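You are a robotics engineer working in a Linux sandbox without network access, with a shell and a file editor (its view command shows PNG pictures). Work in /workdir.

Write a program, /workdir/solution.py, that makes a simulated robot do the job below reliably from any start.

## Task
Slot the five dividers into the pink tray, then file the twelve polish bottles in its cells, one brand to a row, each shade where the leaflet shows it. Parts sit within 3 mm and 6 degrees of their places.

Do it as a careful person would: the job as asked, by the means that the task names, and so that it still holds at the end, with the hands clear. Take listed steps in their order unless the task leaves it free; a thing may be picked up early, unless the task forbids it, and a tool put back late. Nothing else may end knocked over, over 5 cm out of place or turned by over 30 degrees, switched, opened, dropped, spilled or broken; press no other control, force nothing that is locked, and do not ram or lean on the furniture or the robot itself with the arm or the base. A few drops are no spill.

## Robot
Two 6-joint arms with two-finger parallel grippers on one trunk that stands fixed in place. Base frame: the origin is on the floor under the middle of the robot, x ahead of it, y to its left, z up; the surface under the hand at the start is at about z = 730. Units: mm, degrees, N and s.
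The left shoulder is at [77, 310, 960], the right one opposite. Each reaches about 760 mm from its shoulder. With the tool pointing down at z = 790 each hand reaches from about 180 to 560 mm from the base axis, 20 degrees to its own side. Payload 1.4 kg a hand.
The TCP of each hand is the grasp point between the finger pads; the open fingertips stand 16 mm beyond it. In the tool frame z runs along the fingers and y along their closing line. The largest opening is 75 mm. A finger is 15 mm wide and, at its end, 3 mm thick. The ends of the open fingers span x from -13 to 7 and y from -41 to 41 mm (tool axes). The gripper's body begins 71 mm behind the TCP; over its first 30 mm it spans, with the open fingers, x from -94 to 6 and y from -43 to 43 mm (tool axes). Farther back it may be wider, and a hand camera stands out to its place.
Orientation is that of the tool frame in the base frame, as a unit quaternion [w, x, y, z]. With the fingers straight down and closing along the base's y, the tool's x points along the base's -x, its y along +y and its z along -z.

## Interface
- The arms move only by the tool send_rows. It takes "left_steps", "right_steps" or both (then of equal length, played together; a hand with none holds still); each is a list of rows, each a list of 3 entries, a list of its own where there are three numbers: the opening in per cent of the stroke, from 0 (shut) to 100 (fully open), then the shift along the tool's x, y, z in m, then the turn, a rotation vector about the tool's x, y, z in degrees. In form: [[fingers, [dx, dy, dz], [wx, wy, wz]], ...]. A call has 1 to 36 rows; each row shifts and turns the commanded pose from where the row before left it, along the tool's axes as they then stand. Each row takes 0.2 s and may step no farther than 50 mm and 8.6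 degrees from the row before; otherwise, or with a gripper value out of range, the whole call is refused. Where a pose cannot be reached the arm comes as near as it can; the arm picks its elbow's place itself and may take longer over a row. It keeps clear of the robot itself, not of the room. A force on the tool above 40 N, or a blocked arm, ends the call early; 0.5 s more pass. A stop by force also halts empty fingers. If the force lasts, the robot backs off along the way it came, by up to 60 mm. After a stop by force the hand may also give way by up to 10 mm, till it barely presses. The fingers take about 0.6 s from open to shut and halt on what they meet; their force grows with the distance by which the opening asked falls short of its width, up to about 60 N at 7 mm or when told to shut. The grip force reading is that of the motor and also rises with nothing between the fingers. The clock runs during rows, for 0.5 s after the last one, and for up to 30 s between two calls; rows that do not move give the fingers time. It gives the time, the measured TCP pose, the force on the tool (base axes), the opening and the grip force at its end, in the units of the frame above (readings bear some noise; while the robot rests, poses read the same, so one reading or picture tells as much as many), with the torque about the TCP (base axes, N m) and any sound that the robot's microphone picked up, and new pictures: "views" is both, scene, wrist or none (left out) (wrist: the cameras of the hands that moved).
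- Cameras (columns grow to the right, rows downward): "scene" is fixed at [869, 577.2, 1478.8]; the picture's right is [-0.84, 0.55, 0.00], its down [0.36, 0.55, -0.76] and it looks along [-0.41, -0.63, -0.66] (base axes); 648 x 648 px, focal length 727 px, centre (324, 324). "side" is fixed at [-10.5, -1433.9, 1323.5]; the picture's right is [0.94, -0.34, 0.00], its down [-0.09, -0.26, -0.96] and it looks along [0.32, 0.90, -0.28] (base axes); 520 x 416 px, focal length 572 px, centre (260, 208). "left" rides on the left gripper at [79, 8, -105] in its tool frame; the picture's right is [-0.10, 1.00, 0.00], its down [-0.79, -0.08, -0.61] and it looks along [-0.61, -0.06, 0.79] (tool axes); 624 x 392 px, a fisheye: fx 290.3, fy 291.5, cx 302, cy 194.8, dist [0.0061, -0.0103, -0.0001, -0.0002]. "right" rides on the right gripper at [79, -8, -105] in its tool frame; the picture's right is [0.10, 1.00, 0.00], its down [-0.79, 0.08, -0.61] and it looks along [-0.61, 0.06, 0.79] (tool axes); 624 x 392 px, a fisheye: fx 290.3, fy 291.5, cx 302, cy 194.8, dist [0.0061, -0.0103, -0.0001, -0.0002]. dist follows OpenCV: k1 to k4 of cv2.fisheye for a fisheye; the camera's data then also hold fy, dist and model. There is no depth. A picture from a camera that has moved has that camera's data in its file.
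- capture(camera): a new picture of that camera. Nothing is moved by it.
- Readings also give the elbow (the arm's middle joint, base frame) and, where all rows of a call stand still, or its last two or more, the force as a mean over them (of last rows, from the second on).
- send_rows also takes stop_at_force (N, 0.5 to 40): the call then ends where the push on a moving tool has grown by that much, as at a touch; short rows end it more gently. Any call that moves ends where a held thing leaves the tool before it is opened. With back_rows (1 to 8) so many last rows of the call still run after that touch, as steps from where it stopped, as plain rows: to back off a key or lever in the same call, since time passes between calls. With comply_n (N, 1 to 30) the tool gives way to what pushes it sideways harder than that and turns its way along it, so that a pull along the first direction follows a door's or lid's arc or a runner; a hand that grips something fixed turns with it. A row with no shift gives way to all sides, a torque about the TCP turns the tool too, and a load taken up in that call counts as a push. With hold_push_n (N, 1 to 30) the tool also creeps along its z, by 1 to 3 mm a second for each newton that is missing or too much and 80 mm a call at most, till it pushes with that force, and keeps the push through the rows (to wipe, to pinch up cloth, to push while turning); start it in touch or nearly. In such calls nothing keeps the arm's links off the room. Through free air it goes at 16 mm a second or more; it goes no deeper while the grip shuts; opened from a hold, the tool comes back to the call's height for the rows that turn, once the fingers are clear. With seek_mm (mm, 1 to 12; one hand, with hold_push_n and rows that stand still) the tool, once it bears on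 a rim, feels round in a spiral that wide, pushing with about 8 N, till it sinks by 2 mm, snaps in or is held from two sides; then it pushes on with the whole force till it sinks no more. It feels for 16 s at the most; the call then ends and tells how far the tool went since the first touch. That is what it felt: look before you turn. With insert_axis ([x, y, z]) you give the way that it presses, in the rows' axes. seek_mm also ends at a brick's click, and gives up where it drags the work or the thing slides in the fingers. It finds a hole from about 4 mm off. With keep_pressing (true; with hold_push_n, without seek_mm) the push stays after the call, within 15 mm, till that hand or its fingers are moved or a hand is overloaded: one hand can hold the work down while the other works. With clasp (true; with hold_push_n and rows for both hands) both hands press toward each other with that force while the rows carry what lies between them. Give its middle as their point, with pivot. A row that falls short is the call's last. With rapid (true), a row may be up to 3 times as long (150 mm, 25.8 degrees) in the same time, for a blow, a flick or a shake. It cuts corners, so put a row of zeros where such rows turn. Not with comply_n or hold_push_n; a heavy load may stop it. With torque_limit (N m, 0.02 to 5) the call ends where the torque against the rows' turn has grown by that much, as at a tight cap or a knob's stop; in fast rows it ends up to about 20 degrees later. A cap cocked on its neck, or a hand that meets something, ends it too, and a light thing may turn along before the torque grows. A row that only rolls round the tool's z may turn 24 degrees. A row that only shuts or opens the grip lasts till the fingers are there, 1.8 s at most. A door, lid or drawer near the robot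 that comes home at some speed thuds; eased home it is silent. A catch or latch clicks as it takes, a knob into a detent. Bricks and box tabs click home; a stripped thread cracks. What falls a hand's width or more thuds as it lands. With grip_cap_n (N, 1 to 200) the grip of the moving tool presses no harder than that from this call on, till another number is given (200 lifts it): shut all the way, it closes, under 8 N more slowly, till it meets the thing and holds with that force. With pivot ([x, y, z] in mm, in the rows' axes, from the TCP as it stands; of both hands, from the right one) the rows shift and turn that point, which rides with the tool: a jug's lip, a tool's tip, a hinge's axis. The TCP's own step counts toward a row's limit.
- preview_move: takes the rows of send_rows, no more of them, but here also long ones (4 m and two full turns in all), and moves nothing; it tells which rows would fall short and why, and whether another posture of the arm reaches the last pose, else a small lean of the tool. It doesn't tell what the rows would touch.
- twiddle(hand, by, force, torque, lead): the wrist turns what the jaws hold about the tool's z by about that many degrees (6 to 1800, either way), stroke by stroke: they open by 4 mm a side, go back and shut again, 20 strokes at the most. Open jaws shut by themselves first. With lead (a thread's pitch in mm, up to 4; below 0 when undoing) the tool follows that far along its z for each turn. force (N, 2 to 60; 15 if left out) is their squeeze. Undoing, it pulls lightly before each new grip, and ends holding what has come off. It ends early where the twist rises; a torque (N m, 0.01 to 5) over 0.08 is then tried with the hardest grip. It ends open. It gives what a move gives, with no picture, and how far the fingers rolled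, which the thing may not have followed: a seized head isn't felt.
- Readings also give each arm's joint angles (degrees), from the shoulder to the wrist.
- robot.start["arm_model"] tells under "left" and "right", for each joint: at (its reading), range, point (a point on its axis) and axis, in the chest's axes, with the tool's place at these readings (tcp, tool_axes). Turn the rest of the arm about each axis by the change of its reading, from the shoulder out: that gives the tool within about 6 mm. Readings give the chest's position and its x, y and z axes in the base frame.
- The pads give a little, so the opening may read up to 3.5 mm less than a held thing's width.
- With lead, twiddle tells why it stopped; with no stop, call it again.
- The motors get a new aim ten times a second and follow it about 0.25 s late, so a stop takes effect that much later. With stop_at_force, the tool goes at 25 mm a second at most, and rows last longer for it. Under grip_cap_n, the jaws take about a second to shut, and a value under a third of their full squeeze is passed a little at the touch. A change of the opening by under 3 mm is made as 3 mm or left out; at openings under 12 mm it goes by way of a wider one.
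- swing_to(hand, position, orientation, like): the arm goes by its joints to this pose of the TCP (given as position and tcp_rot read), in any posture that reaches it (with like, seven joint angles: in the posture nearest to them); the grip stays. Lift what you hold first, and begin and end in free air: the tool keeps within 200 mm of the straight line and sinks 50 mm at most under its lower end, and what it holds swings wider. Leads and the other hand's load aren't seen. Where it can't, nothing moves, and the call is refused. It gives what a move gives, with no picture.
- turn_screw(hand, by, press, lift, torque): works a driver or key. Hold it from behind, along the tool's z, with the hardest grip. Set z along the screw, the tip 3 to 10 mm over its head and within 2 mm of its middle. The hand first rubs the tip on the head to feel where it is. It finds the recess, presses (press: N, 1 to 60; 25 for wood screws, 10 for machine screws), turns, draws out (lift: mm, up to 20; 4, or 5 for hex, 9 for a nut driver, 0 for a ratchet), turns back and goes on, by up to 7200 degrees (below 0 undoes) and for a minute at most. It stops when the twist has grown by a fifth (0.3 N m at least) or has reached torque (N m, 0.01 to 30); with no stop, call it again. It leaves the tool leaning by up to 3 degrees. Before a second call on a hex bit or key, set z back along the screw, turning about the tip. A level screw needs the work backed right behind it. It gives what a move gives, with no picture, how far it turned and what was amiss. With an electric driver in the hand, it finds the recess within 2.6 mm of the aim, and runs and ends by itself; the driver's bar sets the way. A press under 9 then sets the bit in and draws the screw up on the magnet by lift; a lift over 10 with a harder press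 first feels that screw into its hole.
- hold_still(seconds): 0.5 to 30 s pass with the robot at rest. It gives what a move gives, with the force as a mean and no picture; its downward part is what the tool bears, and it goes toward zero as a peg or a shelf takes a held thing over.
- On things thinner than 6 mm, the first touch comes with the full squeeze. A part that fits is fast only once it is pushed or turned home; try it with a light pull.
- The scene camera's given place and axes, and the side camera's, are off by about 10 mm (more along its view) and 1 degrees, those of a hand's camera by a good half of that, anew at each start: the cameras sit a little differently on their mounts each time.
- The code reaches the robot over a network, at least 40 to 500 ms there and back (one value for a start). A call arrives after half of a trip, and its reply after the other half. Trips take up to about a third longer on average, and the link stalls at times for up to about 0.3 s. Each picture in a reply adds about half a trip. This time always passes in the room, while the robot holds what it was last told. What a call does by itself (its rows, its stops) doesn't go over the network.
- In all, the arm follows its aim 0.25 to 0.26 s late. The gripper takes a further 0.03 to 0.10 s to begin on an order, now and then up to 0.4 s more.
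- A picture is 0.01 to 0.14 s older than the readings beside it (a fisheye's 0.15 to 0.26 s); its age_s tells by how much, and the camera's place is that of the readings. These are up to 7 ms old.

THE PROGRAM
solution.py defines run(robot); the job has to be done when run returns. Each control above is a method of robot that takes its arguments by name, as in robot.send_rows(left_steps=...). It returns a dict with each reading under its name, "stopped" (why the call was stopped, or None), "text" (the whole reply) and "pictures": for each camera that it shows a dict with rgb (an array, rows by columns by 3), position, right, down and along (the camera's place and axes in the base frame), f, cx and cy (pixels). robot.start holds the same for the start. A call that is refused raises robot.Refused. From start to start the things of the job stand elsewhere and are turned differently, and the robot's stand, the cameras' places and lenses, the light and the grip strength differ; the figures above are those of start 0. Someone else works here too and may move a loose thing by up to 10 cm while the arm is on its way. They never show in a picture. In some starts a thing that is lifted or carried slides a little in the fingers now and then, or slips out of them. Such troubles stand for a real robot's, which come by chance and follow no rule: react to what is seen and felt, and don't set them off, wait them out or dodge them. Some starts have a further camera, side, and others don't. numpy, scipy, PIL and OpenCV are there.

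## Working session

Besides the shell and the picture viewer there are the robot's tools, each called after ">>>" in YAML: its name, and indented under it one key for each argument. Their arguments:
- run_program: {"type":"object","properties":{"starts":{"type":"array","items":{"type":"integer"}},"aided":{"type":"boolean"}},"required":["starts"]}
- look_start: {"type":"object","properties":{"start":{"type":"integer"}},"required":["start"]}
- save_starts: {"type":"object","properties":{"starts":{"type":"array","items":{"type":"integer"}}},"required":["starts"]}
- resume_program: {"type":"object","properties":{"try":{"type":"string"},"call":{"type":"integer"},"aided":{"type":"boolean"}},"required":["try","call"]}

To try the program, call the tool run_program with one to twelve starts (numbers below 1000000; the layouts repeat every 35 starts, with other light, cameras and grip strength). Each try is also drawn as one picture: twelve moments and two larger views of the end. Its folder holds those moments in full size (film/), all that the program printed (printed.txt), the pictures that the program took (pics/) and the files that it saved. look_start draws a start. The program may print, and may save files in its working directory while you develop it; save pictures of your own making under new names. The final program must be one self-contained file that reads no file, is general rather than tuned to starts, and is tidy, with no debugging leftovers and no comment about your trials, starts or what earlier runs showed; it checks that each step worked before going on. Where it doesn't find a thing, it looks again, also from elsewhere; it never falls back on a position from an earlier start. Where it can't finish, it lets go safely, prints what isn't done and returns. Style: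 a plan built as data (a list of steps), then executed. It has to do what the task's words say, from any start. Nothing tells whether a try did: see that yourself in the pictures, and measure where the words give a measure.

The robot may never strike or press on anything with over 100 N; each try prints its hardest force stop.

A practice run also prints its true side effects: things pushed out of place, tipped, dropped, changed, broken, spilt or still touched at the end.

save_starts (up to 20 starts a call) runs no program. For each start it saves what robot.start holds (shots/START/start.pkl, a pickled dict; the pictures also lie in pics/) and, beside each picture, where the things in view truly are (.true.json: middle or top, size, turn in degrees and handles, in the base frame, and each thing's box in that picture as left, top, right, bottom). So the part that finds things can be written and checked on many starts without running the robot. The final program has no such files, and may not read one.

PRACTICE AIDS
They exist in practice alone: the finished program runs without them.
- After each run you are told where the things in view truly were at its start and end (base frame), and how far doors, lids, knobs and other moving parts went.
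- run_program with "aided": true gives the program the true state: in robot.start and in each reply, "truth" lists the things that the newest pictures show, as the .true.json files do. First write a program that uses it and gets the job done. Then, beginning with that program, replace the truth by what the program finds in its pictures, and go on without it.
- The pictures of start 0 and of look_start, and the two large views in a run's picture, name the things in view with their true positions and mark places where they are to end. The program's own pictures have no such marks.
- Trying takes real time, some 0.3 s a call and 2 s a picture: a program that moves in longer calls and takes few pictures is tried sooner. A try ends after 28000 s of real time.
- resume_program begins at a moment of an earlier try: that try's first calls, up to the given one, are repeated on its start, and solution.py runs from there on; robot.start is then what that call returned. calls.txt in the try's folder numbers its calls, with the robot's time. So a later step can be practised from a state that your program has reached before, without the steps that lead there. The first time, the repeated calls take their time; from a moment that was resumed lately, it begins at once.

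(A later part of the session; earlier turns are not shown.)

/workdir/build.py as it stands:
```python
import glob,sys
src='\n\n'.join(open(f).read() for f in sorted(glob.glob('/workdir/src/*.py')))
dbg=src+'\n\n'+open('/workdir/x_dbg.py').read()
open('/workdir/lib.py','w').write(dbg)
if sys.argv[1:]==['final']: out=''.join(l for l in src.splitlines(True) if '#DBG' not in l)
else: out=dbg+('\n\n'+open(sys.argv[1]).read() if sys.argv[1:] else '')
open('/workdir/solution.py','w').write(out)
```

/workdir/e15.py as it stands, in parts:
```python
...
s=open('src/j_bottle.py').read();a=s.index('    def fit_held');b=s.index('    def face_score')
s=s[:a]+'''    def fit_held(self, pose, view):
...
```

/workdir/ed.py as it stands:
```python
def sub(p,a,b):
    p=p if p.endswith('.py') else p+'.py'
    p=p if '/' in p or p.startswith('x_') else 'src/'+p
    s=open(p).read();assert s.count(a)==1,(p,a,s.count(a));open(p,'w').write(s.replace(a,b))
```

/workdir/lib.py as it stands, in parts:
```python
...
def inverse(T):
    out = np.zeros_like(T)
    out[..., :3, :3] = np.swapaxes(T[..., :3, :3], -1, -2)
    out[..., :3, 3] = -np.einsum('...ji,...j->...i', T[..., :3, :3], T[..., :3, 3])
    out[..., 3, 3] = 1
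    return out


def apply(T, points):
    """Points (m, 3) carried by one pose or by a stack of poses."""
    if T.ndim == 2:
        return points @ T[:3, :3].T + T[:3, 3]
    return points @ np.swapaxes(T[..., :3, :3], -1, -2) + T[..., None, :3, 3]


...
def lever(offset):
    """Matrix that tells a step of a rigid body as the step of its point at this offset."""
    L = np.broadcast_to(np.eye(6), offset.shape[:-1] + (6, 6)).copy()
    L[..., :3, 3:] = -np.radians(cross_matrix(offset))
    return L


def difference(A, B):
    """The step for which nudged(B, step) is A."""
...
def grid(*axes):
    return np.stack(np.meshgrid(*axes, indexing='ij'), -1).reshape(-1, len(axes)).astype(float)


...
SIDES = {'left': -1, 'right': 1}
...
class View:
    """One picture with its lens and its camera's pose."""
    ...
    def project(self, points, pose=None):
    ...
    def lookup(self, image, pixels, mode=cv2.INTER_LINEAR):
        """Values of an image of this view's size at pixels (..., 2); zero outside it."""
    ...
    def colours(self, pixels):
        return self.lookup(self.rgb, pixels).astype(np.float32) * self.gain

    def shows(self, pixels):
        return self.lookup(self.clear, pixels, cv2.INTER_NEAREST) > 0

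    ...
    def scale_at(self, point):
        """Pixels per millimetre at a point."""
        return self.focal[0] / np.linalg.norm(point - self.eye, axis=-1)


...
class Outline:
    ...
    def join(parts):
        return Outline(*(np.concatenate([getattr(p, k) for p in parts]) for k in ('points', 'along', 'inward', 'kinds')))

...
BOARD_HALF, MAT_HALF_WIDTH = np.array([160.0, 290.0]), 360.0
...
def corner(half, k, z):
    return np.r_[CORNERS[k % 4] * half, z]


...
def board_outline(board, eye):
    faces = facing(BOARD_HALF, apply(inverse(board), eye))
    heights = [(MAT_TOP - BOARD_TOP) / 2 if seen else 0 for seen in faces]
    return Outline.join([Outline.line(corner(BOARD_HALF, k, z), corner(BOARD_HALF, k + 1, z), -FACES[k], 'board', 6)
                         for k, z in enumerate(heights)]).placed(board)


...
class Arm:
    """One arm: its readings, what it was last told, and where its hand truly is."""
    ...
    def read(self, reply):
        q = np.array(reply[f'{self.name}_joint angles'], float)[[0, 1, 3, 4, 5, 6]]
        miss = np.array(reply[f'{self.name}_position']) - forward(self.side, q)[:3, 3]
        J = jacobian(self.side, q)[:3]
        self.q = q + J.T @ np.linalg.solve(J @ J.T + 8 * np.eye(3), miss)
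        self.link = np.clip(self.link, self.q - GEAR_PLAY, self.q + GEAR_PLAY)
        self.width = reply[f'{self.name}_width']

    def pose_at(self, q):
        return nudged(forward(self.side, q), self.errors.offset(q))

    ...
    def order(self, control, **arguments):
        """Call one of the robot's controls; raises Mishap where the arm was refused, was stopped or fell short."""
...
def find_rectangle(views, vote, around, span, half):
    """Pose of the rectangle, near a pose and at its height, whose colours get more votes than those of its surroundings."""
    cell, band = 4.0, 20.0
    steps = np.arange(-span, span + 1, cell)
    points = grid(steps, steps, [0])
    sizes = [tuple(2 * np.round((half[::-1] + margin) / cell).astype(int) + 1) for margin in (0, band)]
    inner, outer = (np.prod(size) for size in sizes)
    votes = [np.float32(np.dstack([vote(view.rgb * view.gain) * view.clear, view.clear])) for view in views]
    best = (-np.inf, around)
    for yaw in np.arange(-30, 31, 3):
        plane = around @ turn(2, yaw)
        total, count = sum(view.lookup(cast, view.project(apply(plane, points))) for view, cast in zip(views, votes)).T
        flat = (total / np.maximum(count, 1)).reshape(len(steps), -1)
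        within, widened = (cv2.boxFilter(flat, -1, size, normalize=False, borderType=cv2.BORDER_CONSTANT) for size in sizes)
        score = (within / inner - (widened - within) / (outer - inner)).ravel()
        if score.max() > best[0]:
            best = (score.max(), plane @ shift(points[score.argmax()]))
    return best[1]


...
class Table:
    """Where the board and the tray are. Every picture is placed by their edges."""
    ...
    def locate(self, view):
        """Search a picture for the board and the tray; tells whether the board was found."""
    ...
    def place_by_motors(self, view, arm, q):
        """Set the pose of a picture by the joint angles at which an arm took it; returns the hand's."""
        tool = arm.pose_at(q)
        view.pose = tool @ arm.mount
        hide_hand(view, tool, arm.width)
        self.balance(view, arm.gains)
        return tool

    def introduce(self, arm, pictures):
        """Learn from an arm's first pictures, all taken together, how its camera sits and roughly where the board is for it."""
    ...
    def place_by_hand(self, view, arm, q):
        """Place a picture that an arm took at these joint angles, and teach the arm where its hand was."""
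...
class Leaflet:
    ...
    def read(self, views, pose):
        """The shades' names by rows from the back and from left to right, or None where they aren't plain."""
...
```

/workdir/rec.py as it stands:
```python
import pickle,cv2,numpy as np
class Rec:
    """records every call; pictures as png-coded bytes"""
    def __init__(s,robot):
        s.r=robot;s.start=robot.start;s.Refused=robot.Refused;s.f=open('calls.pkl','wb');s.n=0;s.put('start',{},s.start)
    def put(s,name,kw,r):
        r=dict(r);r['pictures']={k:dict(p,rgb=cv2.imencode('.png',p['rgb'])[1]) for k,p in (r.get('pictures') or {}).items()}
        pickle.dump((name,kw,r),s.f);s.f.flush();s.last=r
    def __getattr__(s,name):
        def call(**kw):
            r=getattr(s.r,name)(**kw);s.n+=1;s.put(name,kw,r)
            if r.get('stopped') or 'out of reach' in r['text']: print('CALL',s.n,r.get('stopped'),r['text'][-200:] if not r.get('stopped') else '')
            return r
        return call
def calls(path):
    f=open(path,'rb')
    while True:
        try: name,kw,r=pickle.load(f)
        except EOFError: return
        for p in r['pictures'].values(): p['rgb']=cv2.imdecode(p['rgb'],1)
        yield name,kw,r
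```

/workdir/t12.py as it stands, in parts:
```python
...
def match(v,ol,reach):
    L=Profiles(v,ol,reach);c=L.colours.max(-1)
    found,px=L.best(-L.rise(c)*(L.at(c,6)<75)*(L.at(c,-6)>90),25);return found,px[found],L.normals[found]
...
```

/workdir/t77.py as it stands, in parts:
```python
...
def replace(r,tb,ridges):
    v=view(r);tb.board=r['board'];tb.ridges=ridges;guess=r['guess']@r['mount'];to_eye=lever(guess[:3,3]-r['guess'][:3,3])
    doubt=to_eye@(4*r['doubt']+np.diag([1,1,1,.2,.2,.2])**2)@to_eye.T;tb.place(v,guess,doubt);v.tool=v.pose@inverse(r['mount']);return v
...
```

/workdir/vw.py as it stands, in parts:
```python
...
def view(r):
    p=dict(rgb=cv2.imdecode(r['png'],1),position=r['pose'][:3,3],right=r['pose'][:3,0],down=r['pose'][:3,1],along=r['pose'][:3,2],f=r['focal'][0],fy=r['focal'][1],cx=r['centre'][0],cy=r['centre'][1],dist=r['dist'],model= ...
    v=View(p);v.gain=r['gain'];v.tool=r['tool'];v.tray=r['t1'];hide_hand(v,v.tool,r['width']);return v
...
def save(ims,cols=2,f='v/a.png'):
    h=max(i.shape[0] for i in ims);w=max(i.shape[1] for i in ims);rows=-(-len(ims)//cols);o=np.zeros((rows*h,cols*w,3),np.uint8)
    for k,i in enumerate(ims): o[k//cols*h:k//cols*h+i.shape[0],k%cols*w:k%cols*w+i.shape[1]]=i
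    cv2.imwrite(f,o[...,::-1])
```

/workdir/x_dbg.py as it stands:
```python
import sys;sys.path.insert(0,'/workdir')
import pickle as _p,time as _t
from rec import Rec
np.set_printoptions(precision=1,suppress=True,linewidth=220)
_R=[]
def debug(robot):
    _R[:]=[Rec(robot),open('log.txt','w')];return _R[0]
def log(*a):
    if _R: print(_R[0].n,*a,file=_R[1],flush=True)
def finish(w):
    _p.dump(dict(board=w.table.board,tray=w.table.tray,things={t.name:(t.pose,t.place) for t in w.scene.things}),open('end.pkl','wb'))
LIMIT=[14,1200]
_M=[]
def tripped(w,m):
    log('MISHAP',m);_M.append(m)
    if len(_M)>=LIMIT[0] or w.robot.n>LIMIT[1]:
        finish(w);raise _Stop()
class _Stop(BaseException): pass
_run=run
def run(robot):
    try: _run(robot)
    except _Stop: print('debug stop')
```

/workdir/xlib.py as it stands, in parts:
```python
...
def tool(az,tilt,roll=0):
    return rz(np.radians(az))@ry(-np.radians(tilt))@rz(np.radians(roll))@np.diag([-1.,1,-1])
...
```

```bash
cd /workdir; export OMP_NUM_THREADS=1 OPENBLAS_NUM_THREADS=1; python3 - <<'E'
from ed import sub
sub('f_table','''        tool, guess = self.place_by_motors(view, arm, q), view.pose
        to_eye = lever(view.eye - tool[:3, 3])''','''        tool = self.place_by_motors(view, arm, q)
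        guess, to_eye = view.pose, lever(view.eye - tool[:3, 3])''')
E
python3 build.py; cat > t132.py <<'E'
"""first tours of recorded runs through the current placement"""
import sys,glob,time,numpy as np
from lib import *
from rec import calls
np.set_printoptions(precision=0,suppress=True,linewidth=200)
class Rb:
    def __init__(s,st): s.start=st
def first(run):
    C=calls(f'runs/{run}/calls.pkl');st=next(C)[2]
    if st['time_s']>0: return
    A={h:Arm(Rb(st),h) for h in SIDES};tb=Table(None);raw={h:[] for h in SIDES};V=[];tb.locate(View(st['pictures']['scene']));order=[]
    for n,kw,r in C:
        if n=='capture':
            c=kw['camera'];v=View(r['pictures'][c])
            if c=='scene': tb.locate(v)
            else:
                if c not in order: order.append(c)
                if len(order)==2 and (c==order[0] or len(raw[c])>=6 or A[c].width<70): break
                raw[c].append((v,A[c].link.copy()))
        elif isinstance(r,dict):
            for h in SIDES:
                if h+'_steps' in kw or kw.get('hand')==h: A[h].read(r)
    out=''
    for h in order:
        a=A[h];t=time.time();tb.introduce(a,raw[h]);t=time.time()-t;g=a.pose_at(raw[h][0][1]);W=[tb.place_by_hand(v,a,q) for v,q in raw[h]];V+=W
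        out+=' | %s %.1fs %s %s tray %s'%(h[0],t,difference(W[0].pose,g@a.mount),' '.join('%s%.1f'%('' if v.placed else '!',v.match['board'].share) for v in W),(inverse(tb.board)@tb.tray)[:2,3])
    print(run,out,flush=True);return tb,V,A
if __name__=='__main__':
    for run in sys.argv[1:]: first(run)
E
L=$(ls runs | awk -F_ '$1>=17 && $1!=21 && $1!=22'); A=$(echo "$L" | awk 'NR%2==0'); B=$(echo "$L" | awk 'NR%2==1'); (python3 t132.py $A > o1.txt 2>&1 &  python3 t132.py $B > o2.txt 2>&1; wait); cat o1.txt o2.txt | sort | sed 's/  */ /g'
```

```text
 ~~~~^^^
 ~~~~^^^
 ~~~~~^^^^^
 ~~~~~^^^^^
 C=calls(f'runs/{run}/calls.pkl');st=next(C)[2]
 C=calls(f'runs/{run}/calls.pkl');st=next(C)[2]
 f=open(path,'rb')
 f=open(path,'rb')
 for run in sys.argv[1:]: first(run)
 for run in sys.argv[1:]: first(run)
 File "/workdir/rec.py", line 16, in calls
 File "/workdir/rec.py", line 16, in calls
 File "/workdir/t132.py", line 29, in <module>
 File "/workdir/t132.py", line 29, in <module>
 File "/workdir/t132.py", line 9, in first
 File "/workdir/t132.py", line 9, in first
017_start2 | l 0.4s [-4. -5. 2. 1. -1. 1.] 0.9 0.8 0.8 0.9 0.7 tray [60. 0.] | r 0.4s [-8. 6. -6. -1. -3. -1.] 0.4 0.8 0.9 0.8 0.8 tray [61. -1.]
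017_start6 | l 0.4s [ 5. 1. 3. 1. 1. -2.] 0.7 0.8 0.8 0.5 0.5 tray [61. 1.] | r 0.4s [ 1. 2. 0. 1. 0. -3.] 0.8 0.8 0.8 0.5 0.5 tray [61. -1.]
018_start0 | l 0.4s [14. 4. 3. -0. 2. 0.] 0.8 0.8 0.8 0.6 0.6 tray [59. 2.] | r 0.4s [ -3. -17. 0. 1. -1. -1.] 0.6 0.8 0.8 0.6 0.4 tray [61. 0.]
018_start1 | l 0.4s [-0. 9. 1. -0. -1. -0.] 0.8 0.8 0.8 0.8 0.8 tray [60. -0.] | r 0.4s [-16. -11. -2. 0. -4. -0.] 0.8 0.6 0.8 0.8 0.6 tray [60. -0.]
018_start10 | l 0.4s [ 0. 12. 1. -2. 0. 0.] 0.7 0.8 0.7 0.7 0.8 tray [60. -0.] | r 0.4s [-3. 9. 0. -3. -0. -1.] 0.8 0.8 0.8 0.7 0.7 tray [61. 1.]
018_start12 | l 0.4s [-14. -5. 1. 1. -2. 1.] 0.8 0.6 0.8 0.9 0.8 tray [60. 1.] | r 0.4s [-15. 3. -1. 0. -2. -1.] 0.8 0.7 0.6 0.7 0.7 tray [60. 0.]
018_start13 | l 0.5s [-0. 2. 1. 0. -1. -1.] 0.8 0.8 0.7 0.8 0.4 tray [61. 1.] | r 0.4s [ 8. -22. 1. 2. 0. 0.] 0.8 0.8 0.9 0.8 0.8 tray [60. 0.]
018_start19 | l 0.4s [-22. 4. -1. -1. -4. 0.] 0.8 0.8 0.8 0.9 0.7 tray [60. 0.] | r 0.4s [-15. -9. -4. 1. -3. 0.] 0.8 0.7 0.8 0.8 0.8 tray [61. 0.]
018_start20 | l 0.4s [-6. 6. 1. -0. -1. 0.] 0.7 0.8 0.8 0.9 0.5 tray [60. 0.] | r 0.5s [ 9. 5. 0. -1. 1. -0.] 0.7 0.8 0.8 0.7 0.7 tray [60. 0.]
018_start21 | l 0.4s [-11. 1. -1. 0. -2. -1.] 0.8 0.8 0.7 0.8 0.7 tray [61. 0.] | r 0.5s [-49. -8. -7. 2. -8. -0.] 0.8 0.6 0.5 0.7 0.7 tray [59. 2.]
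018_start27 | l 0.4s [-16. -5. -2. 0. -3. -0.] 0.8 0.7 0.5 0.8 0.8 tray [60. -1.] | r 0.4s [ 9. -18. 2. 1. 1. -0.] 0.8 0.8 0.8 0.8 0.8 tray [60. 0.]
018_start3 | l 0.4s [ 1. -13. 3. 2. 1. 2.] 0.4 0.8 0.8 0.8 0.7 tray [60. -0.] | r 0.4s [-4. 5. -3. -1. -1. 1.] 0.8 0.8 0.7 0.8 0.7 tray [60. 1.]
018_start5 | l 0.4s [ -0. -10. 0. 1. -0. 1.] 0.9 0.9 0.8 0.8 0.9 tray [60. 0.] | r 0.4s [-11. 11. 0. -2. -1. -0.] 0.8 0.9 0.9 0.8 0.8 tray [60. 0.]
018_start7 | l 0.4s [ 5. -4. 2. 1. 0. -0.] 0.8 0.8 0.8 0.8 0.7 tray [60. -0.] | r 0.4s [-2. 5. 1. -1. 1. -1.] 0.8 0.9 0.8 0.8 0.7 tray [60. 0.]
019_start29 | l 0.4s [ -3. -10. 2. 0. 0. 2.] 0.8 0.8 0.7 0.8 0.6 tray [60. 0.] | r 0.4s [-2. 4. -1. -1. -1. -0.] 0.7 0.8 0.7 0.7 0.6 tray [60. -0.]
019_start30 | l 0.4s [12. 12. 4. -1. 2. 1.] 0.8 0.8 0.8 0.8 0.7 tray [60. 0.] | r 0.4s [18. 1. 1. -1. 3. 1.] 0.8 0.8 0.8 0.8 0.8 tray [61. 2.]
019_start32 | l 0.4s [ 2. -35. 3. 5. 0. 2.] 0.8 0.8 0.9 0.8 0.7 tray [60. -0.] | r 0.4s [ 6. -15. 1. 1. 1. 2.] 0.8 0.8 0.8 0.8 0.7 tray [60. -0.]
020_start11 | l 0.4s [ 9. 12. 1. 0. 1. 0.] 0.8 0.8 0.8 0.8 0.8 0.7 tray [61. 1.] | r 0.5s [ 36. -15. 2. -3. 3. 2.] 0.8 0.8 0.9 0.8 0.7 0.7 tray [60. -1.]
020_start14 | l 0.5s [-14. -2. 1. 0. -2. 0.] 0.8 0.8 0.9 0.8 0.8 0.6 tray [60. 1.] | r 0.4s [-4. 13. 4. -2. -1. -0.] 0.8 0.8 0.9 0.9 0.8 0.8 tray [61. -0.]
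020_start16 | l 0.4s [ 27. -56. 6. 3. 2. -1.] 0.8 0.9 0.8 0.7 0.9 0.6 tray [61. 0.] | r 0.4s [21. -9. 3. -4. 2. 1.] 0.8 0.8 0.8 0.7 0.7 0.7 tray [61. -0.]
020_start17 | l 0.4s [ 30. -67. -1. 2. 2. -4.] 0.8 0.6 0.7 0.6 0.7 0.6 tray [60. 1.] | r 0.4s [ 4. 7. 3. -1. -1. 1.] 0.8 0.8 0.7 0.7 0.8 0.5 tray [60. -0.]
020_start23 | l 0.4s [-30. -1. -1. -2. -4. 1.] 0.8 0.8 0.7 0.7 0.8 0.7 tray [60. -1.] | r 0.4s [ 6. 10. 3. -4. 0. 2.] 0.9 0.8 0.9 0.9 0.8 0.7 tray [60. -1.]
020_start25 | l 0.5s [14. 9. 1. 1. 2. -0.] 0.8 0.8 0.8 0.9 0.8 0.8 tray [60. -0.] | r 0.4s [ -2. -17. -4. 2. -1. 1.] 0.6 0.6 0.7 0.8 0.8 0.6 tray [60. 0.]
020_start26 | l 0.5s [-10. 12. -2. -2. -3. -2.] 0.9 0.3 0.8 0.7 0.8 0.6 tray [60. -0.] | r 0.5s [ 5. -11. -1. -0. 0. 0.] 0.8 0.9 0.8 0.8 0.8 0.8 tray [60. 0.]
020_start33 | l 0.5s [-8. 24. -4. -2. 1. -0.] 0.9 0.8 0.8 0.8 0.8 0.9 tray [60. -0.] | r 0.4s [ 2. 4. 3. -2. -0. -0.] 0.9 0.7 0.8 0.9 0.8 0.8 tray [60. -0.]
020_start34 | l 0.5s [23. 5. 0. 2. 4. 1.] 0.9 0.8 0.9 0.8 0.8 0.8 tray [61. -0.] | r 0.4s [-15. -1. -1. 1. -2. -1.] 0.7 0.8 0.9 0.8 0.8 0.5 tray [61. -1.]
020_start4 | l 0.5s [-21. 3. -1. -0. -2. 1.] 0.7 0.8 0.7 0.7 0.8 0.6 tray [60. 0.] | r 0.5s [-9. 12. 2. -1. -2. 0.] 0.8 0.8 0.8 0.8 0.8 0.6 tray [60. 1.]
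020_start8 | l 0.4s [-3. -1. 2. 0. 0. 1.] 0.8 0.8 0.7 0.7 0.8 0.7 tray [60. 1.] | r 0.5s [-7. 6. 2. -0. -1. -1.] 0.8 0.8 0.9 0.8 0.8 !0.4 tray [61. 0.]
020_start9 | l 0.5s [ -9. -27. 7. 2. -2. -0.] 0.8 0.8 0.8 0.8 0.8 0.7 tray [60. 0.] | r 0.5s [ 1. -0. 4. -3. 0. -1.] 0.8 0.8 0.7 0.8 0.8 0.7 tray [60. -0.]
023_start0 | l 0.5s [13. 10. -2. 0. 2. 0.] 0.6 0.7 0.9 0.8 0.6 0.7 tray [60. 2.] | r 0.5s [ -8. -17. -1. 1. -0. -1.] 0.8 0.7 0.7 0.7 0.7 0.9 tray [61. 0.]
023_start17 | l 0.5s [ 30. -70. -1. 3. 2. -4.] 0.8 0.7 0.7 0.6 0.8 0.6 tray [60. 1.] | r 0.4s [ 4. 7. 3. -1. -1. 1.] 0.6 0.7 0.7 0.7 0.7 0.5 tray [60. -0.]
023_start26 | l 0.5s [-20. 7. -3. -2. -3. 0.] 0.7 0.3 0.8 0.8 0.8 0.6 tray [60. -0.] | r 0.4s [ 5. -10. -1. -0. 0. 0.] 0.8 0.9 0.8 0.8 0.8 0.8 tray [61. -0.]
023_start4 | l 0.5s [-22. 3. -1. -0. -2. 1.] 0.7 0.8 0.7 0.7 0.8 0.6 tray [60. 1.] | r 0.4s [-9. 12. 2. -1. -3. 0.] 0.6 0.7 0.8 0.8 0.7 0.5 tray [60. 0.]
024_start0 | l 0.5s [14. 10. -1. 0. 2. 0.] 0.6 0.7 0.8 0.8 0.6 0.4 tray [61. 1.] | r 0.4s [ -8. -21. -0. 1. -0. -1.] 0.8 0.7 0.7 0.8 0.7 0.5 tray [61. -1.]
024_start17 | l 0.5s [ 30. -70. -1. 3. 2. -5.] 0.8 0.7 0.7 0.6 0.8 0.6 tray [60. 1.] | r 0.5s [ 4. 7. 3. -1. -1. 1.] 0.6 0.7 0.7 0.7 0.7 !0.4 tray [60. -0.]
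024_start26 | l 0.4s [-20. 7. -2. -2. -3. 0.] 0.8 0.3 0.8 0.7 0.8 0.6 tray [60. -0.] | r 0.5s [ 4. -8. -0. -0. 0. 0.] 0.7 0.8 0.8 0.8 0.8 0.8 tray [61. -0.]
024_start4 | l 0.5s [-20. 3. -0. -0. -2. 1.] 0.7 0.8 0.7 0.7 0.7 0.6 tray [60. 1.] | r 0.4s [-9. 12. 2. -1. -3. 0.] 0.6 0.7 0.8 0.8 0.7 0.5 tray [60. 0.]
024_start5 | l 0.5s [ 1. -5. 1. 1. 0. 1.] 0.9 0.9 0.9 0.8 0.8 0.8 tray [60. 0.] | r 0.5s [-7. 8. 3. -1. -2. -0.] 0.6 0.7 0.9 0.9 0.6 0.8 tray [60. -0.]
024_start8 | l 0.5s [-3. -1. 1. 1. -0. 1.] 0.5 0.7 0.7 0.7 0.8 0.7 tray [61. 0.] | r 0.4s [-7. 6. 2. -0. -1. -1.] 0.8 0.8 0.9 0.8 0.8 !0.4 tray [60. 0.]
FileNotFoundError: [Errno 2] No such file or directory: 'runs/025_start17/calls.pkl'
FileNotFoundError: [Errno 2] No such file or directory: 'runs/025_start26/calls.pkl'
Traceback (most recent call last):
Traceback (most recent call last):
```

```bash
cd /workdir; export OMP_NUM_THREADS=1 OPENBLAS_NUM_THREADS=1; cat > t133.py <<'E'
import sys,numpy as np,t132,lib,vw,cv2
from lib import *
ims=[];orig=Table.find_board
def fb(s,views):
    b=orig(s,views)
    if len(views)>1:
        steps=np.arange(-440,441,2.);P=apply(s.board,grid(steps,steps,[0]))
        tot=sum(v.colours(v.project(P))*v.shows(v.project(P))[:,None] for v in views);n=sum(v.shows(v.project(P))*1. for v in views)
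        im=np.clip(tot/np.maximum(n,1)[:,None],0,255).astype(np.uint8).reshape(441,441,3).copy()
        c=apply(inverse(s.board)@b,np.array([corner(BOARD_HALF,k,0) for k in range(4)]))[:,[1,0]]/2+220
        cv2.polylines(im,[c.astype(np.int32)],True,(255,0,0),1);ims.append(im)
    return b
Table.find_board=fb
for r in sys.argv[1:]: t132.first(r)
vw.save(ims,4)
E
python3 t133.py 020_start16 032_start367 018_start21 019_start32
```

```text
020_start16  | l 0.6s [ 27. -56.   6.   3.   2.  -1.] 0.8 0.9 0.8 0.7 0.9 0.6 tray [61.  0.] | r 0.6s [21. -9.  3. -4.  2.  1.] 0.8 0.8 0.8 0.7 0.7 0.7 tray [61. -0.]
032_start367  | l 0.6s [27. -5.  1.  3.  2. -1.] 0.8 0.8 0.6 0.7 0.7 0.7 tray [61.  2.] | r 0.6s [ 8. 10.  3. -1. -0. -0.] 0.6 0.7 0.7 0.8 0.6 0.5 tray [60. -1.]
018_start21  | l 0.6s [-11.   1.  -1.   0.  -2.  -1.] 0.8 0.8 0.7 0.8 0.7 tray [61.  0.] | r 0.6s [-49.  -8.  -7.   2.  -8.  -0.] 0.8 0.6 0.5 0.7 0.7 tray [59.  2.]
019_start32  | l 0.6s [  2. -35.   3.   5.   0.   2.] 0.8 0.8 0.9 0.8 0.7 tray [60. -0.] | r 0.5s [  6. -15.   1.   1.   1.   2.] 0.8 0.8 0.8 0.8 0.7 tray [60. -0.]
```

View /workdir/v/a.png

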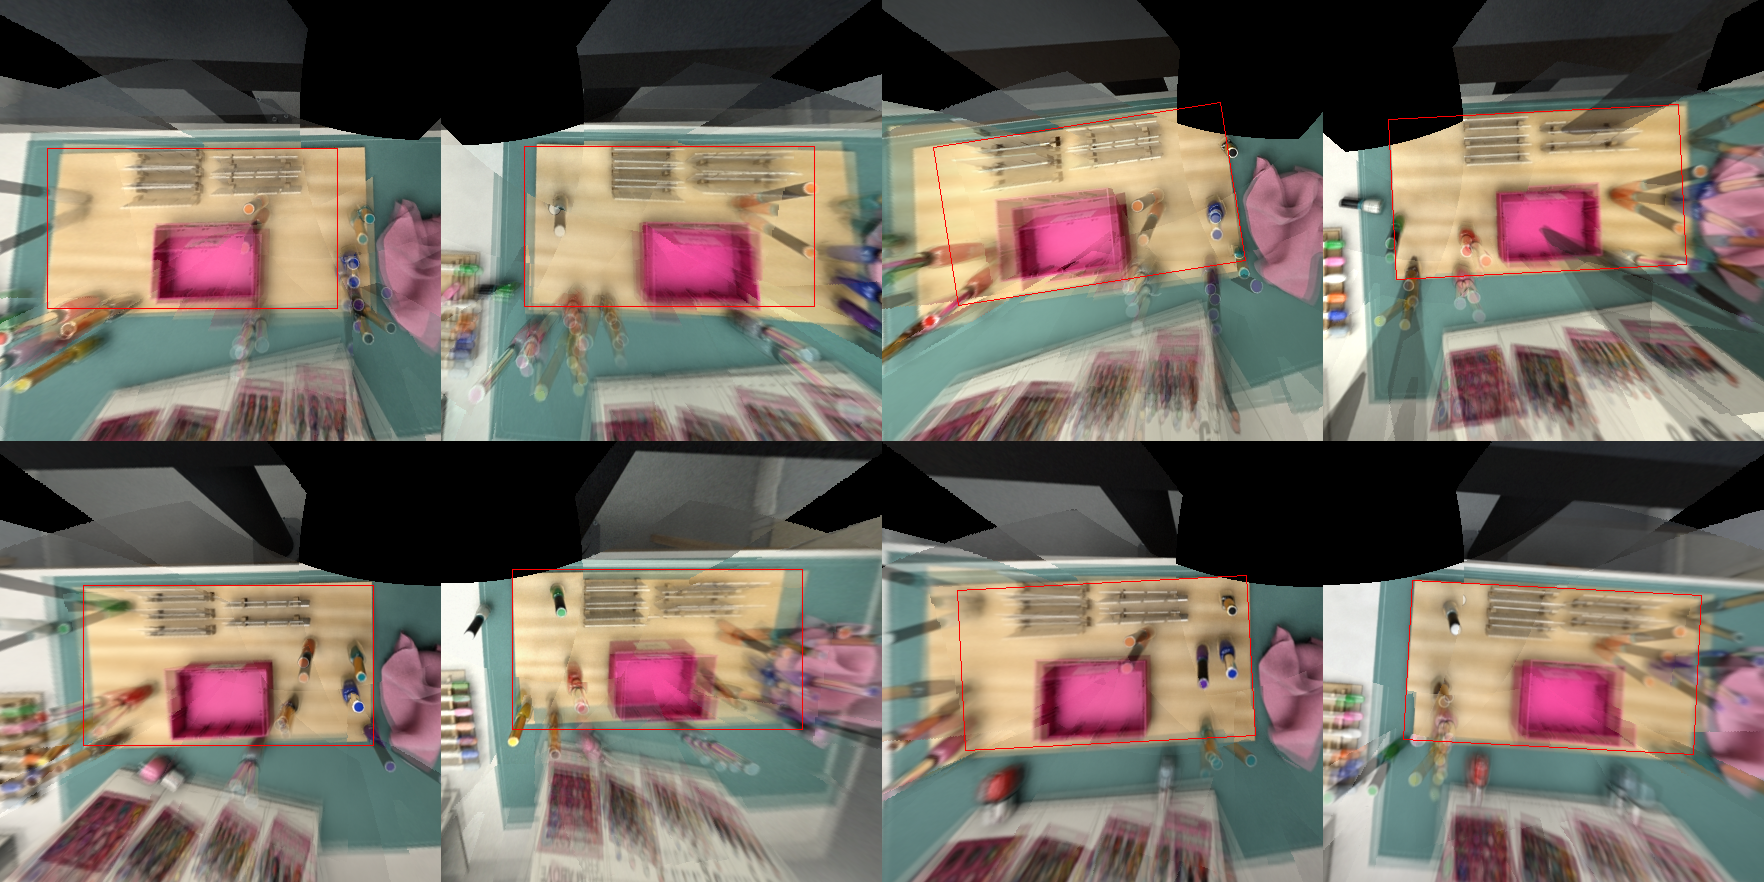

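```bash
cd /workdir; export OMP_NUM_THREADS=1 OPENBLAS_NUM_THREADS=1; python3 - <<'E'
from ed import sub
sub('f_table','''    votes = [np.float32(np.dstack([vote(view.rgb * view.gain) * view.clear, view.clear])) for view in views]
''','''    votes = [np.float32(vote(view.rgb * view.gain) * view.clear) for view in views]
''')
sub('f_table','''        total, count = sum(view.lookup(cast, view.project(apply(plane, points))) for view, cast in zip(views, votes)).T
        flat = (total / np.maximum(count, 1)).reshape(len(steps), -1)
''','''        spots = apply(plane, points).reshape(len(steps), -1, 3)
        flat = sum(view.lookup(cast, view.project(spots)) * view.scale_at(spots) for view, cast in zip(views, votes))
''')
s=open('t132.py').read()
s=s.replace("out+=' | %s %.1fs %s %s tray %s'%(h[0],t,difference(W[0].pose,g@a.mount),","P=board_outline(tb.board,W[0].eye).points;P=P[W[0].shows(W[0].project(P))];e=np.linalg.norm(W[0].project(P)-W[0].project(P,g@a.mount),axis=1)\n        out+=' | %s %.0f/%.0fpx %s tray %s'%(h[0],np.median(e),e.max(),")
s=s.replace("def first(run):\n","def first(run):\n    if not glob.glob(f'runs/{run}/calls.pkl'): return\n")
open('t132.py','w').write(s)
E
python3 build.py; L=$(ls runs | awk -F_ '$1>=17 && $1!=21 && $1!=22 && $1!=23'); A=$(echo "$L" | awk 'NR%2==0'); B=$(echo "$L" | awk 'NR%2==1'); (python3 t132.py $A > o1.txt 2>&1 &  python3 t132.py $B > o2.txt 2>&1; wait); cat o1.txt o2.txt | sort | sed 's/  */ /g;s/0\././g;s/_start/_/;s/tray//g'
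```

```text
017_2 | l 7/8px .9 .8 .8 .9 .7  [6. .] | r 10/11px .4 .8 .9 .8 .8  [61. -1.]
017_6 | l 3/5px .7 .8 .8 .5 .5  [61. 1.] | r 11/13px .8 .8 .8 .5 .5  [61. -1.]
018_0 | l 5/6px .8 .8 .8 .6 .6  [58. 2.] | r 11/21px .6 .8 .8 .6 .4  [61. .]
018_1 | l 6/10px .8 .8 .8 .8 .8  [6. -.] | r 11/15px .8 .6 .8 .8 .6  [6. -.]
018_10 | l 4/7px .7 .8 .7 .7 .8  [6. -.] | r 9/12px .8 .8 .8 .7 .7  [61. 1.]
018_12 | l 3/6px .8 .6 .8 .9 .8  [6. 1.] | r 4/6px .8 .7 .6 .7 .7  [6. .]
018_13 | l 2/5px .8 .8 .7 .8 .4  [61. 1.] | r 8/12px .8 .8 .9 .8 .8  [6. .]
018_19 | l 7/12px .8 .8 .8 .9 .7  [6. .] | r 7/9px .8 .7 .8 .8 .8  [61. .]
018_20 | l 9/12px .7 .8 .8 .9 .5  [6. .] | r 5/8px .7 .8 .8 .7 .7  [6. .]
018_21 | l 5/10px .8 .8 .7 .8 .7  [61. .] | r 13/24px .8 .6 .5 .7 .7  [59. 2.]
018_27 | l 4/9px .8 .7 .5 .8 .8  [6. -1.] | r 8/13px .8 .8 .8 .8 .8  [6. -.]
018_3 | l 10/12px .4 .9 .8 .8 .7  [6. -.] | r 5/8px .8 .8 .7 .8 .7  [6. 1.]
018_5 | l 4/11px .9 .9 .8 .8 .9  [6. .] | r 2/6px .8 .9 .9 .8 .8  [6. .]
018_7 | l 3/7px .8 .8 .8 .8 .7  [6. -.] | r 6/7px .8 .9 .8 .8 .7  [6. .]
019_29 | l 4/7px .8 .7 .7 .8 .6  [6. .] | r 2/3px .7 .8 .7 .7 .6  [6. -.]
019_30 | l 10/11px .8 .8 .8 .8 .7  [6. .] | r 8/12px .8 .8 .8 .8 .8  [61. 2.]
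019_32 | l 7/16px .8 .8 .9 .8 .8  [6. -.] | r 5/7px .8 .8 .8 .8 .7  [6. -.]
020_11 | l 11/12px .8 .8 .8 .8 .8 .6  [61. 1.] | r 23/29px .9 .8 .9 .8 .7 .7  [6. -1.]
020_14 | l 3/6px .8 .8 .9 .8 .8 .6  [6. 1.] | r 6/9px .8 .8 .9 .9 .8 .8  [61. -.]
020_16 | l 22/33px .8 .9 .8 .7 .9 .6  [61. -.] | r 21/51px .8 .8 .8 .7 .7 .7  [61. -.]
020_17 | l 24/57px .8 .6 .7 .6 .7 .6  [6. 1.] | r 6/10px .8 .8 .7 .7 .8 .5  [6. -.]
020_23 | l 11/15px .8 .8 .8 .7 .8 .7  [6. -1.] | r 20/27px .9 .8 .9 .9 .8 .7  [6. -1.]
020_25 | l 10/14px .8 .8 .8 .9 .8 .8  [6. -.] | r 6/8px .6 .6 .7 .8 .8 .6  [6. .]
020_26 | l 12/15px .9 .3 .8 .7 .8 .6  [6. -.] | r 7/13px .8 .9 .8 .8 .8 .8  [6. .]
020_33 | l 13/20px .9 .8 .8 .8 .8 .9  [6. -.] | r 7/8px .9 .7 .8 .9 .8 .8  [6. -.]
020_34 | l 17/35px .9 .8 .9 .8 .8 .8  [61. -.] | r 3/7px .7 .8 .9 .8 .8 .5  [61. -1.]
020_4 | l 7/10px .7 .8 .7 .7 .8 .6  [6. .] | r 11/15px .8 .8 .8 .8 .8 .6  [6. 1.]
020_8 | l 6/7px .8 .8 .7 .7 .8 .7  [6. 1.] | r 3/5px .8 .8 .9 .8 .7 !.4  [61. .]
020_9 | l 6/12px .8 .8 .8 .8 .8 .7  [6. .] | r 16/29px .8 .8 .7 .8 .8 .6  [6. -.]
024_0 | l 12/16px .6 .7 .8 .8 .6 .4  [61. 1.] | r 7/15px .8 .7 .7 .8 .7 .5  [61. -1.]
024_17 | l 24/58px .8 .7 .7 .6 .8 .6  [6. 1.] | r 4/10px .6 .7 .7 .7 .7 !.4  [6. -.]
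024_26 | l 8/15px .8 .3 .8 .7 .8 .6  [6. -.] | r 7/12px .7 .8 .8 .8 .8 .8  [61. -.]
024_4 | l 6/11px .7 .8 .7 .7 .7 .6  [6. 1.] | r 10/15px .6 .7 .8 .8 .7 .5  [6. .]
024_5 | l 6/6px .9 .9 .9 .8 .8 .8  [6. .] | r 7/12px .6 .7 .9 .9 .6 .8  [6. -.]
024_8 | l 7/10px .5 .7 .7 .7 .8 .7  [61. .] | r 4/5px .8 .8 .9 .8 .8 !.4  [6. .]
026_0 | l 16/21px .8 .8 .9 .8 .7 .8  [6. 1.] | r 9/14px .6 .6 .7 .7 .9 .6  [61. 1.]
026_1 | l 7/12px .6 .8 .8 .8 .7 .7  [6. -.] | r 8/14px .6 .8 .8 .8 .8 .9  [6. -1.]
026_12 | l 4/6px .5 .8 .8 .8 .9 .8  [6. 1.] | r 3/5px .5 .7 .8 .8 .7 .8  [6. -1.]
026_19 | l 10/15px .6 .7 .9 .9 .7 .7  [6. .] | r 5/8px .6 .8 .8 .8 .8 .7  [61. .]
026_5 | l 5/5px .8 .9 .9 .8 .8 .8  [6. 1.] | r 7/13px .6 .7 .9 .9 .6 .8  [6. -.]
026_8 | l 7/10px .5 .7 .8 .7 .8 .7  [61. .] | r 3/5px .8 .8 .9 .8 .7 .5  [61. .]
027_0 | l 15/20px .8 .8 .9 .8 .8 .8  [6. 1.] | r 9/14px .6 .6 .7 .7 .9 .5  [61. 1.]
027_1 | l 7/12px .6 .8 .8 .8 .7 .7  [6. -.] | r 8/14px .6 .8 .9 .8 .8 .8  [6. -1.]
027_21 | l 8/12px .6 .7 .8 .8 .7 .8  [6. -1.] | r 16/24px .6 .7 .8 .7 .6 .7  [61. .]
027_29 | l 5/7px .6 .7 .8 .8 .7 .7  [6. -.] | r 4/7px .7 .8 .8 .8 .7 .7  [6. .]
027_6 | l 6/13px .7 .6 .5 .5 .8 .8  [61. 1.] | r 11/18px .9 .8 .8 .5 .5 .5  [61. -1.]
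027_8 | l 7/10px .5 .7 .7 .7 .8 .7  [61. .] | r 4/6px .8 .8 .9 .8 .7 .5  [6. 1.]
028_365 | l 5/10px .7 .7 .8 .8 .8 .7  [6. 1.] | r 12/19px .8 .8 .8 .8 .7 .7  [61. 1.]
028_368 | l 7/11px .7 .7 .9 .9 .8 .8  [6. -.] | r 16/18px .6 .8 .8 .7 .8 .7  [61. -1.]
028_372 | l 25/31px .8 .8 .8 .8 .8 .7  [6. -.] | r 11/17px .7 .8 .6 .7 .8 .7  [61. -1.]
028_374 | l 8/8px .5 .6 .7 .8 .7 .7  [61. -.] | r 9/21px .8 .7 .7 .7 .7 .6  [6. -1.]
028_378 | l 7/9px .6 .8 .8 .4 .6 .7  [6. -.] | r 15/17px .7 .6 .5 .6 .7 .7  [6. 1.]
028_381 | l 4/6px .5 .7 .9 .9 .7 .6  [6. -.] | r 8/14px .9 .7 .8 .8 .5 .7  [61. -1.]
030_352 | l 9/12px .6 .7 .8 .8 .7 .8  [6. -.] | r 7/9px .6 .4 .8 .8 .8 .8  [6. .]
030_353 | l 16/19px .9 .5 .9 .8 .6 .7  [61. 1.] | r 10/16px .6 .4 .8 .8 .8 .7  [6. .]
030_354 | l 6/7px .7 .8 .7 .7 .7 .6  [61. .] | r 10/13px .6 .7 .8 .8 .6 .6  [6. .]
030_355 | l 4/4px .7 .9 .9 .9 .9 .9  [6. 1.] | r 5/11px .7 .7 .9 .9 .7 .9  [6. .]
030_368 | l 4/9px .9 .8 .9 .9 .9 .8  [6. .] | r 16/19px .7 .8 .8 .7 .7 .7  [61. -1.]
030_381 | l 4/6px .5 .7 .9 .9 .7 .7  [6. -.] | r 8/15px .8 .7 .8 .8 .5 .7  [6. -1.]
031_355 | l 7/7px .7 .9 .9 .9 .9 .9  [6. 1.] | r 5/10px .7 .7 .9 .9 .7 .9  [6. .]
031_357 | l 6/8px .7 .8 .9 .8 .8 .8  [61. .] | r 7/18px .8 .8 .8 .8 .7 .8  [6. -.]
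031_359 | l 9/17px .6 .8 .8 .8 .7 .7  [6. .] | r 11/12px .7 .8 .7 .8 .8 .6  [61. -.]
031_360 | l 2/8px .6 .6 .7 .8 .7 .7  [61. -.] | r 11/13px .8 .8 .9 .8 .8 .7  [61. -.]
031_361 | l 9/12px .5 .8 .8 .8 .7 .8  [6. 1.] | r 22/38px .8 .8 .9 .9 .8 .8  [61. .]
031_368 | l 7/10px .6 .7 .9 .9 .8 .8  [6. -.] | r 14/16px .7 .8 .8 .7 .7 .7  [61. -1.]
032_362 | l 4/6px .8 .8 .8 .7 .8 .6  [6. -1.] | r 3/5px .6 .7 .9 .7 .6 .8  [6. .]
032_363 | l 3/5px .7 .8 .8 .7 .8 .7  [6. .] | r 18/32px .7 .6 .8 .9 .7 .8  [61. -1.]
032_364 | l 6/8px .6 .8 .8 .8 .8 .8  [6. .] | r 3/8px .8 .7 .8 .9 .7 .8  [6. -.]
032_366 | l 23/39px .6 .7 .8 .8 .7 .6  [6. .] | r 19/43px .8 .8 .8 .7 .7 .6  [6. 1.]
032_367 | l 17/26px !.4 .6 !.4 !.4 !.4 !.3  [59. -1.] | r 7/10px .6 .7 .7 .8 .6 .5  [6. -1.]
032_369 | l 10/15px .6 .8 .9 .9 .8 .8  [6. -.] | r 5/8px .6 .8 .8 .8 .8 .7  [6. -1.]
```

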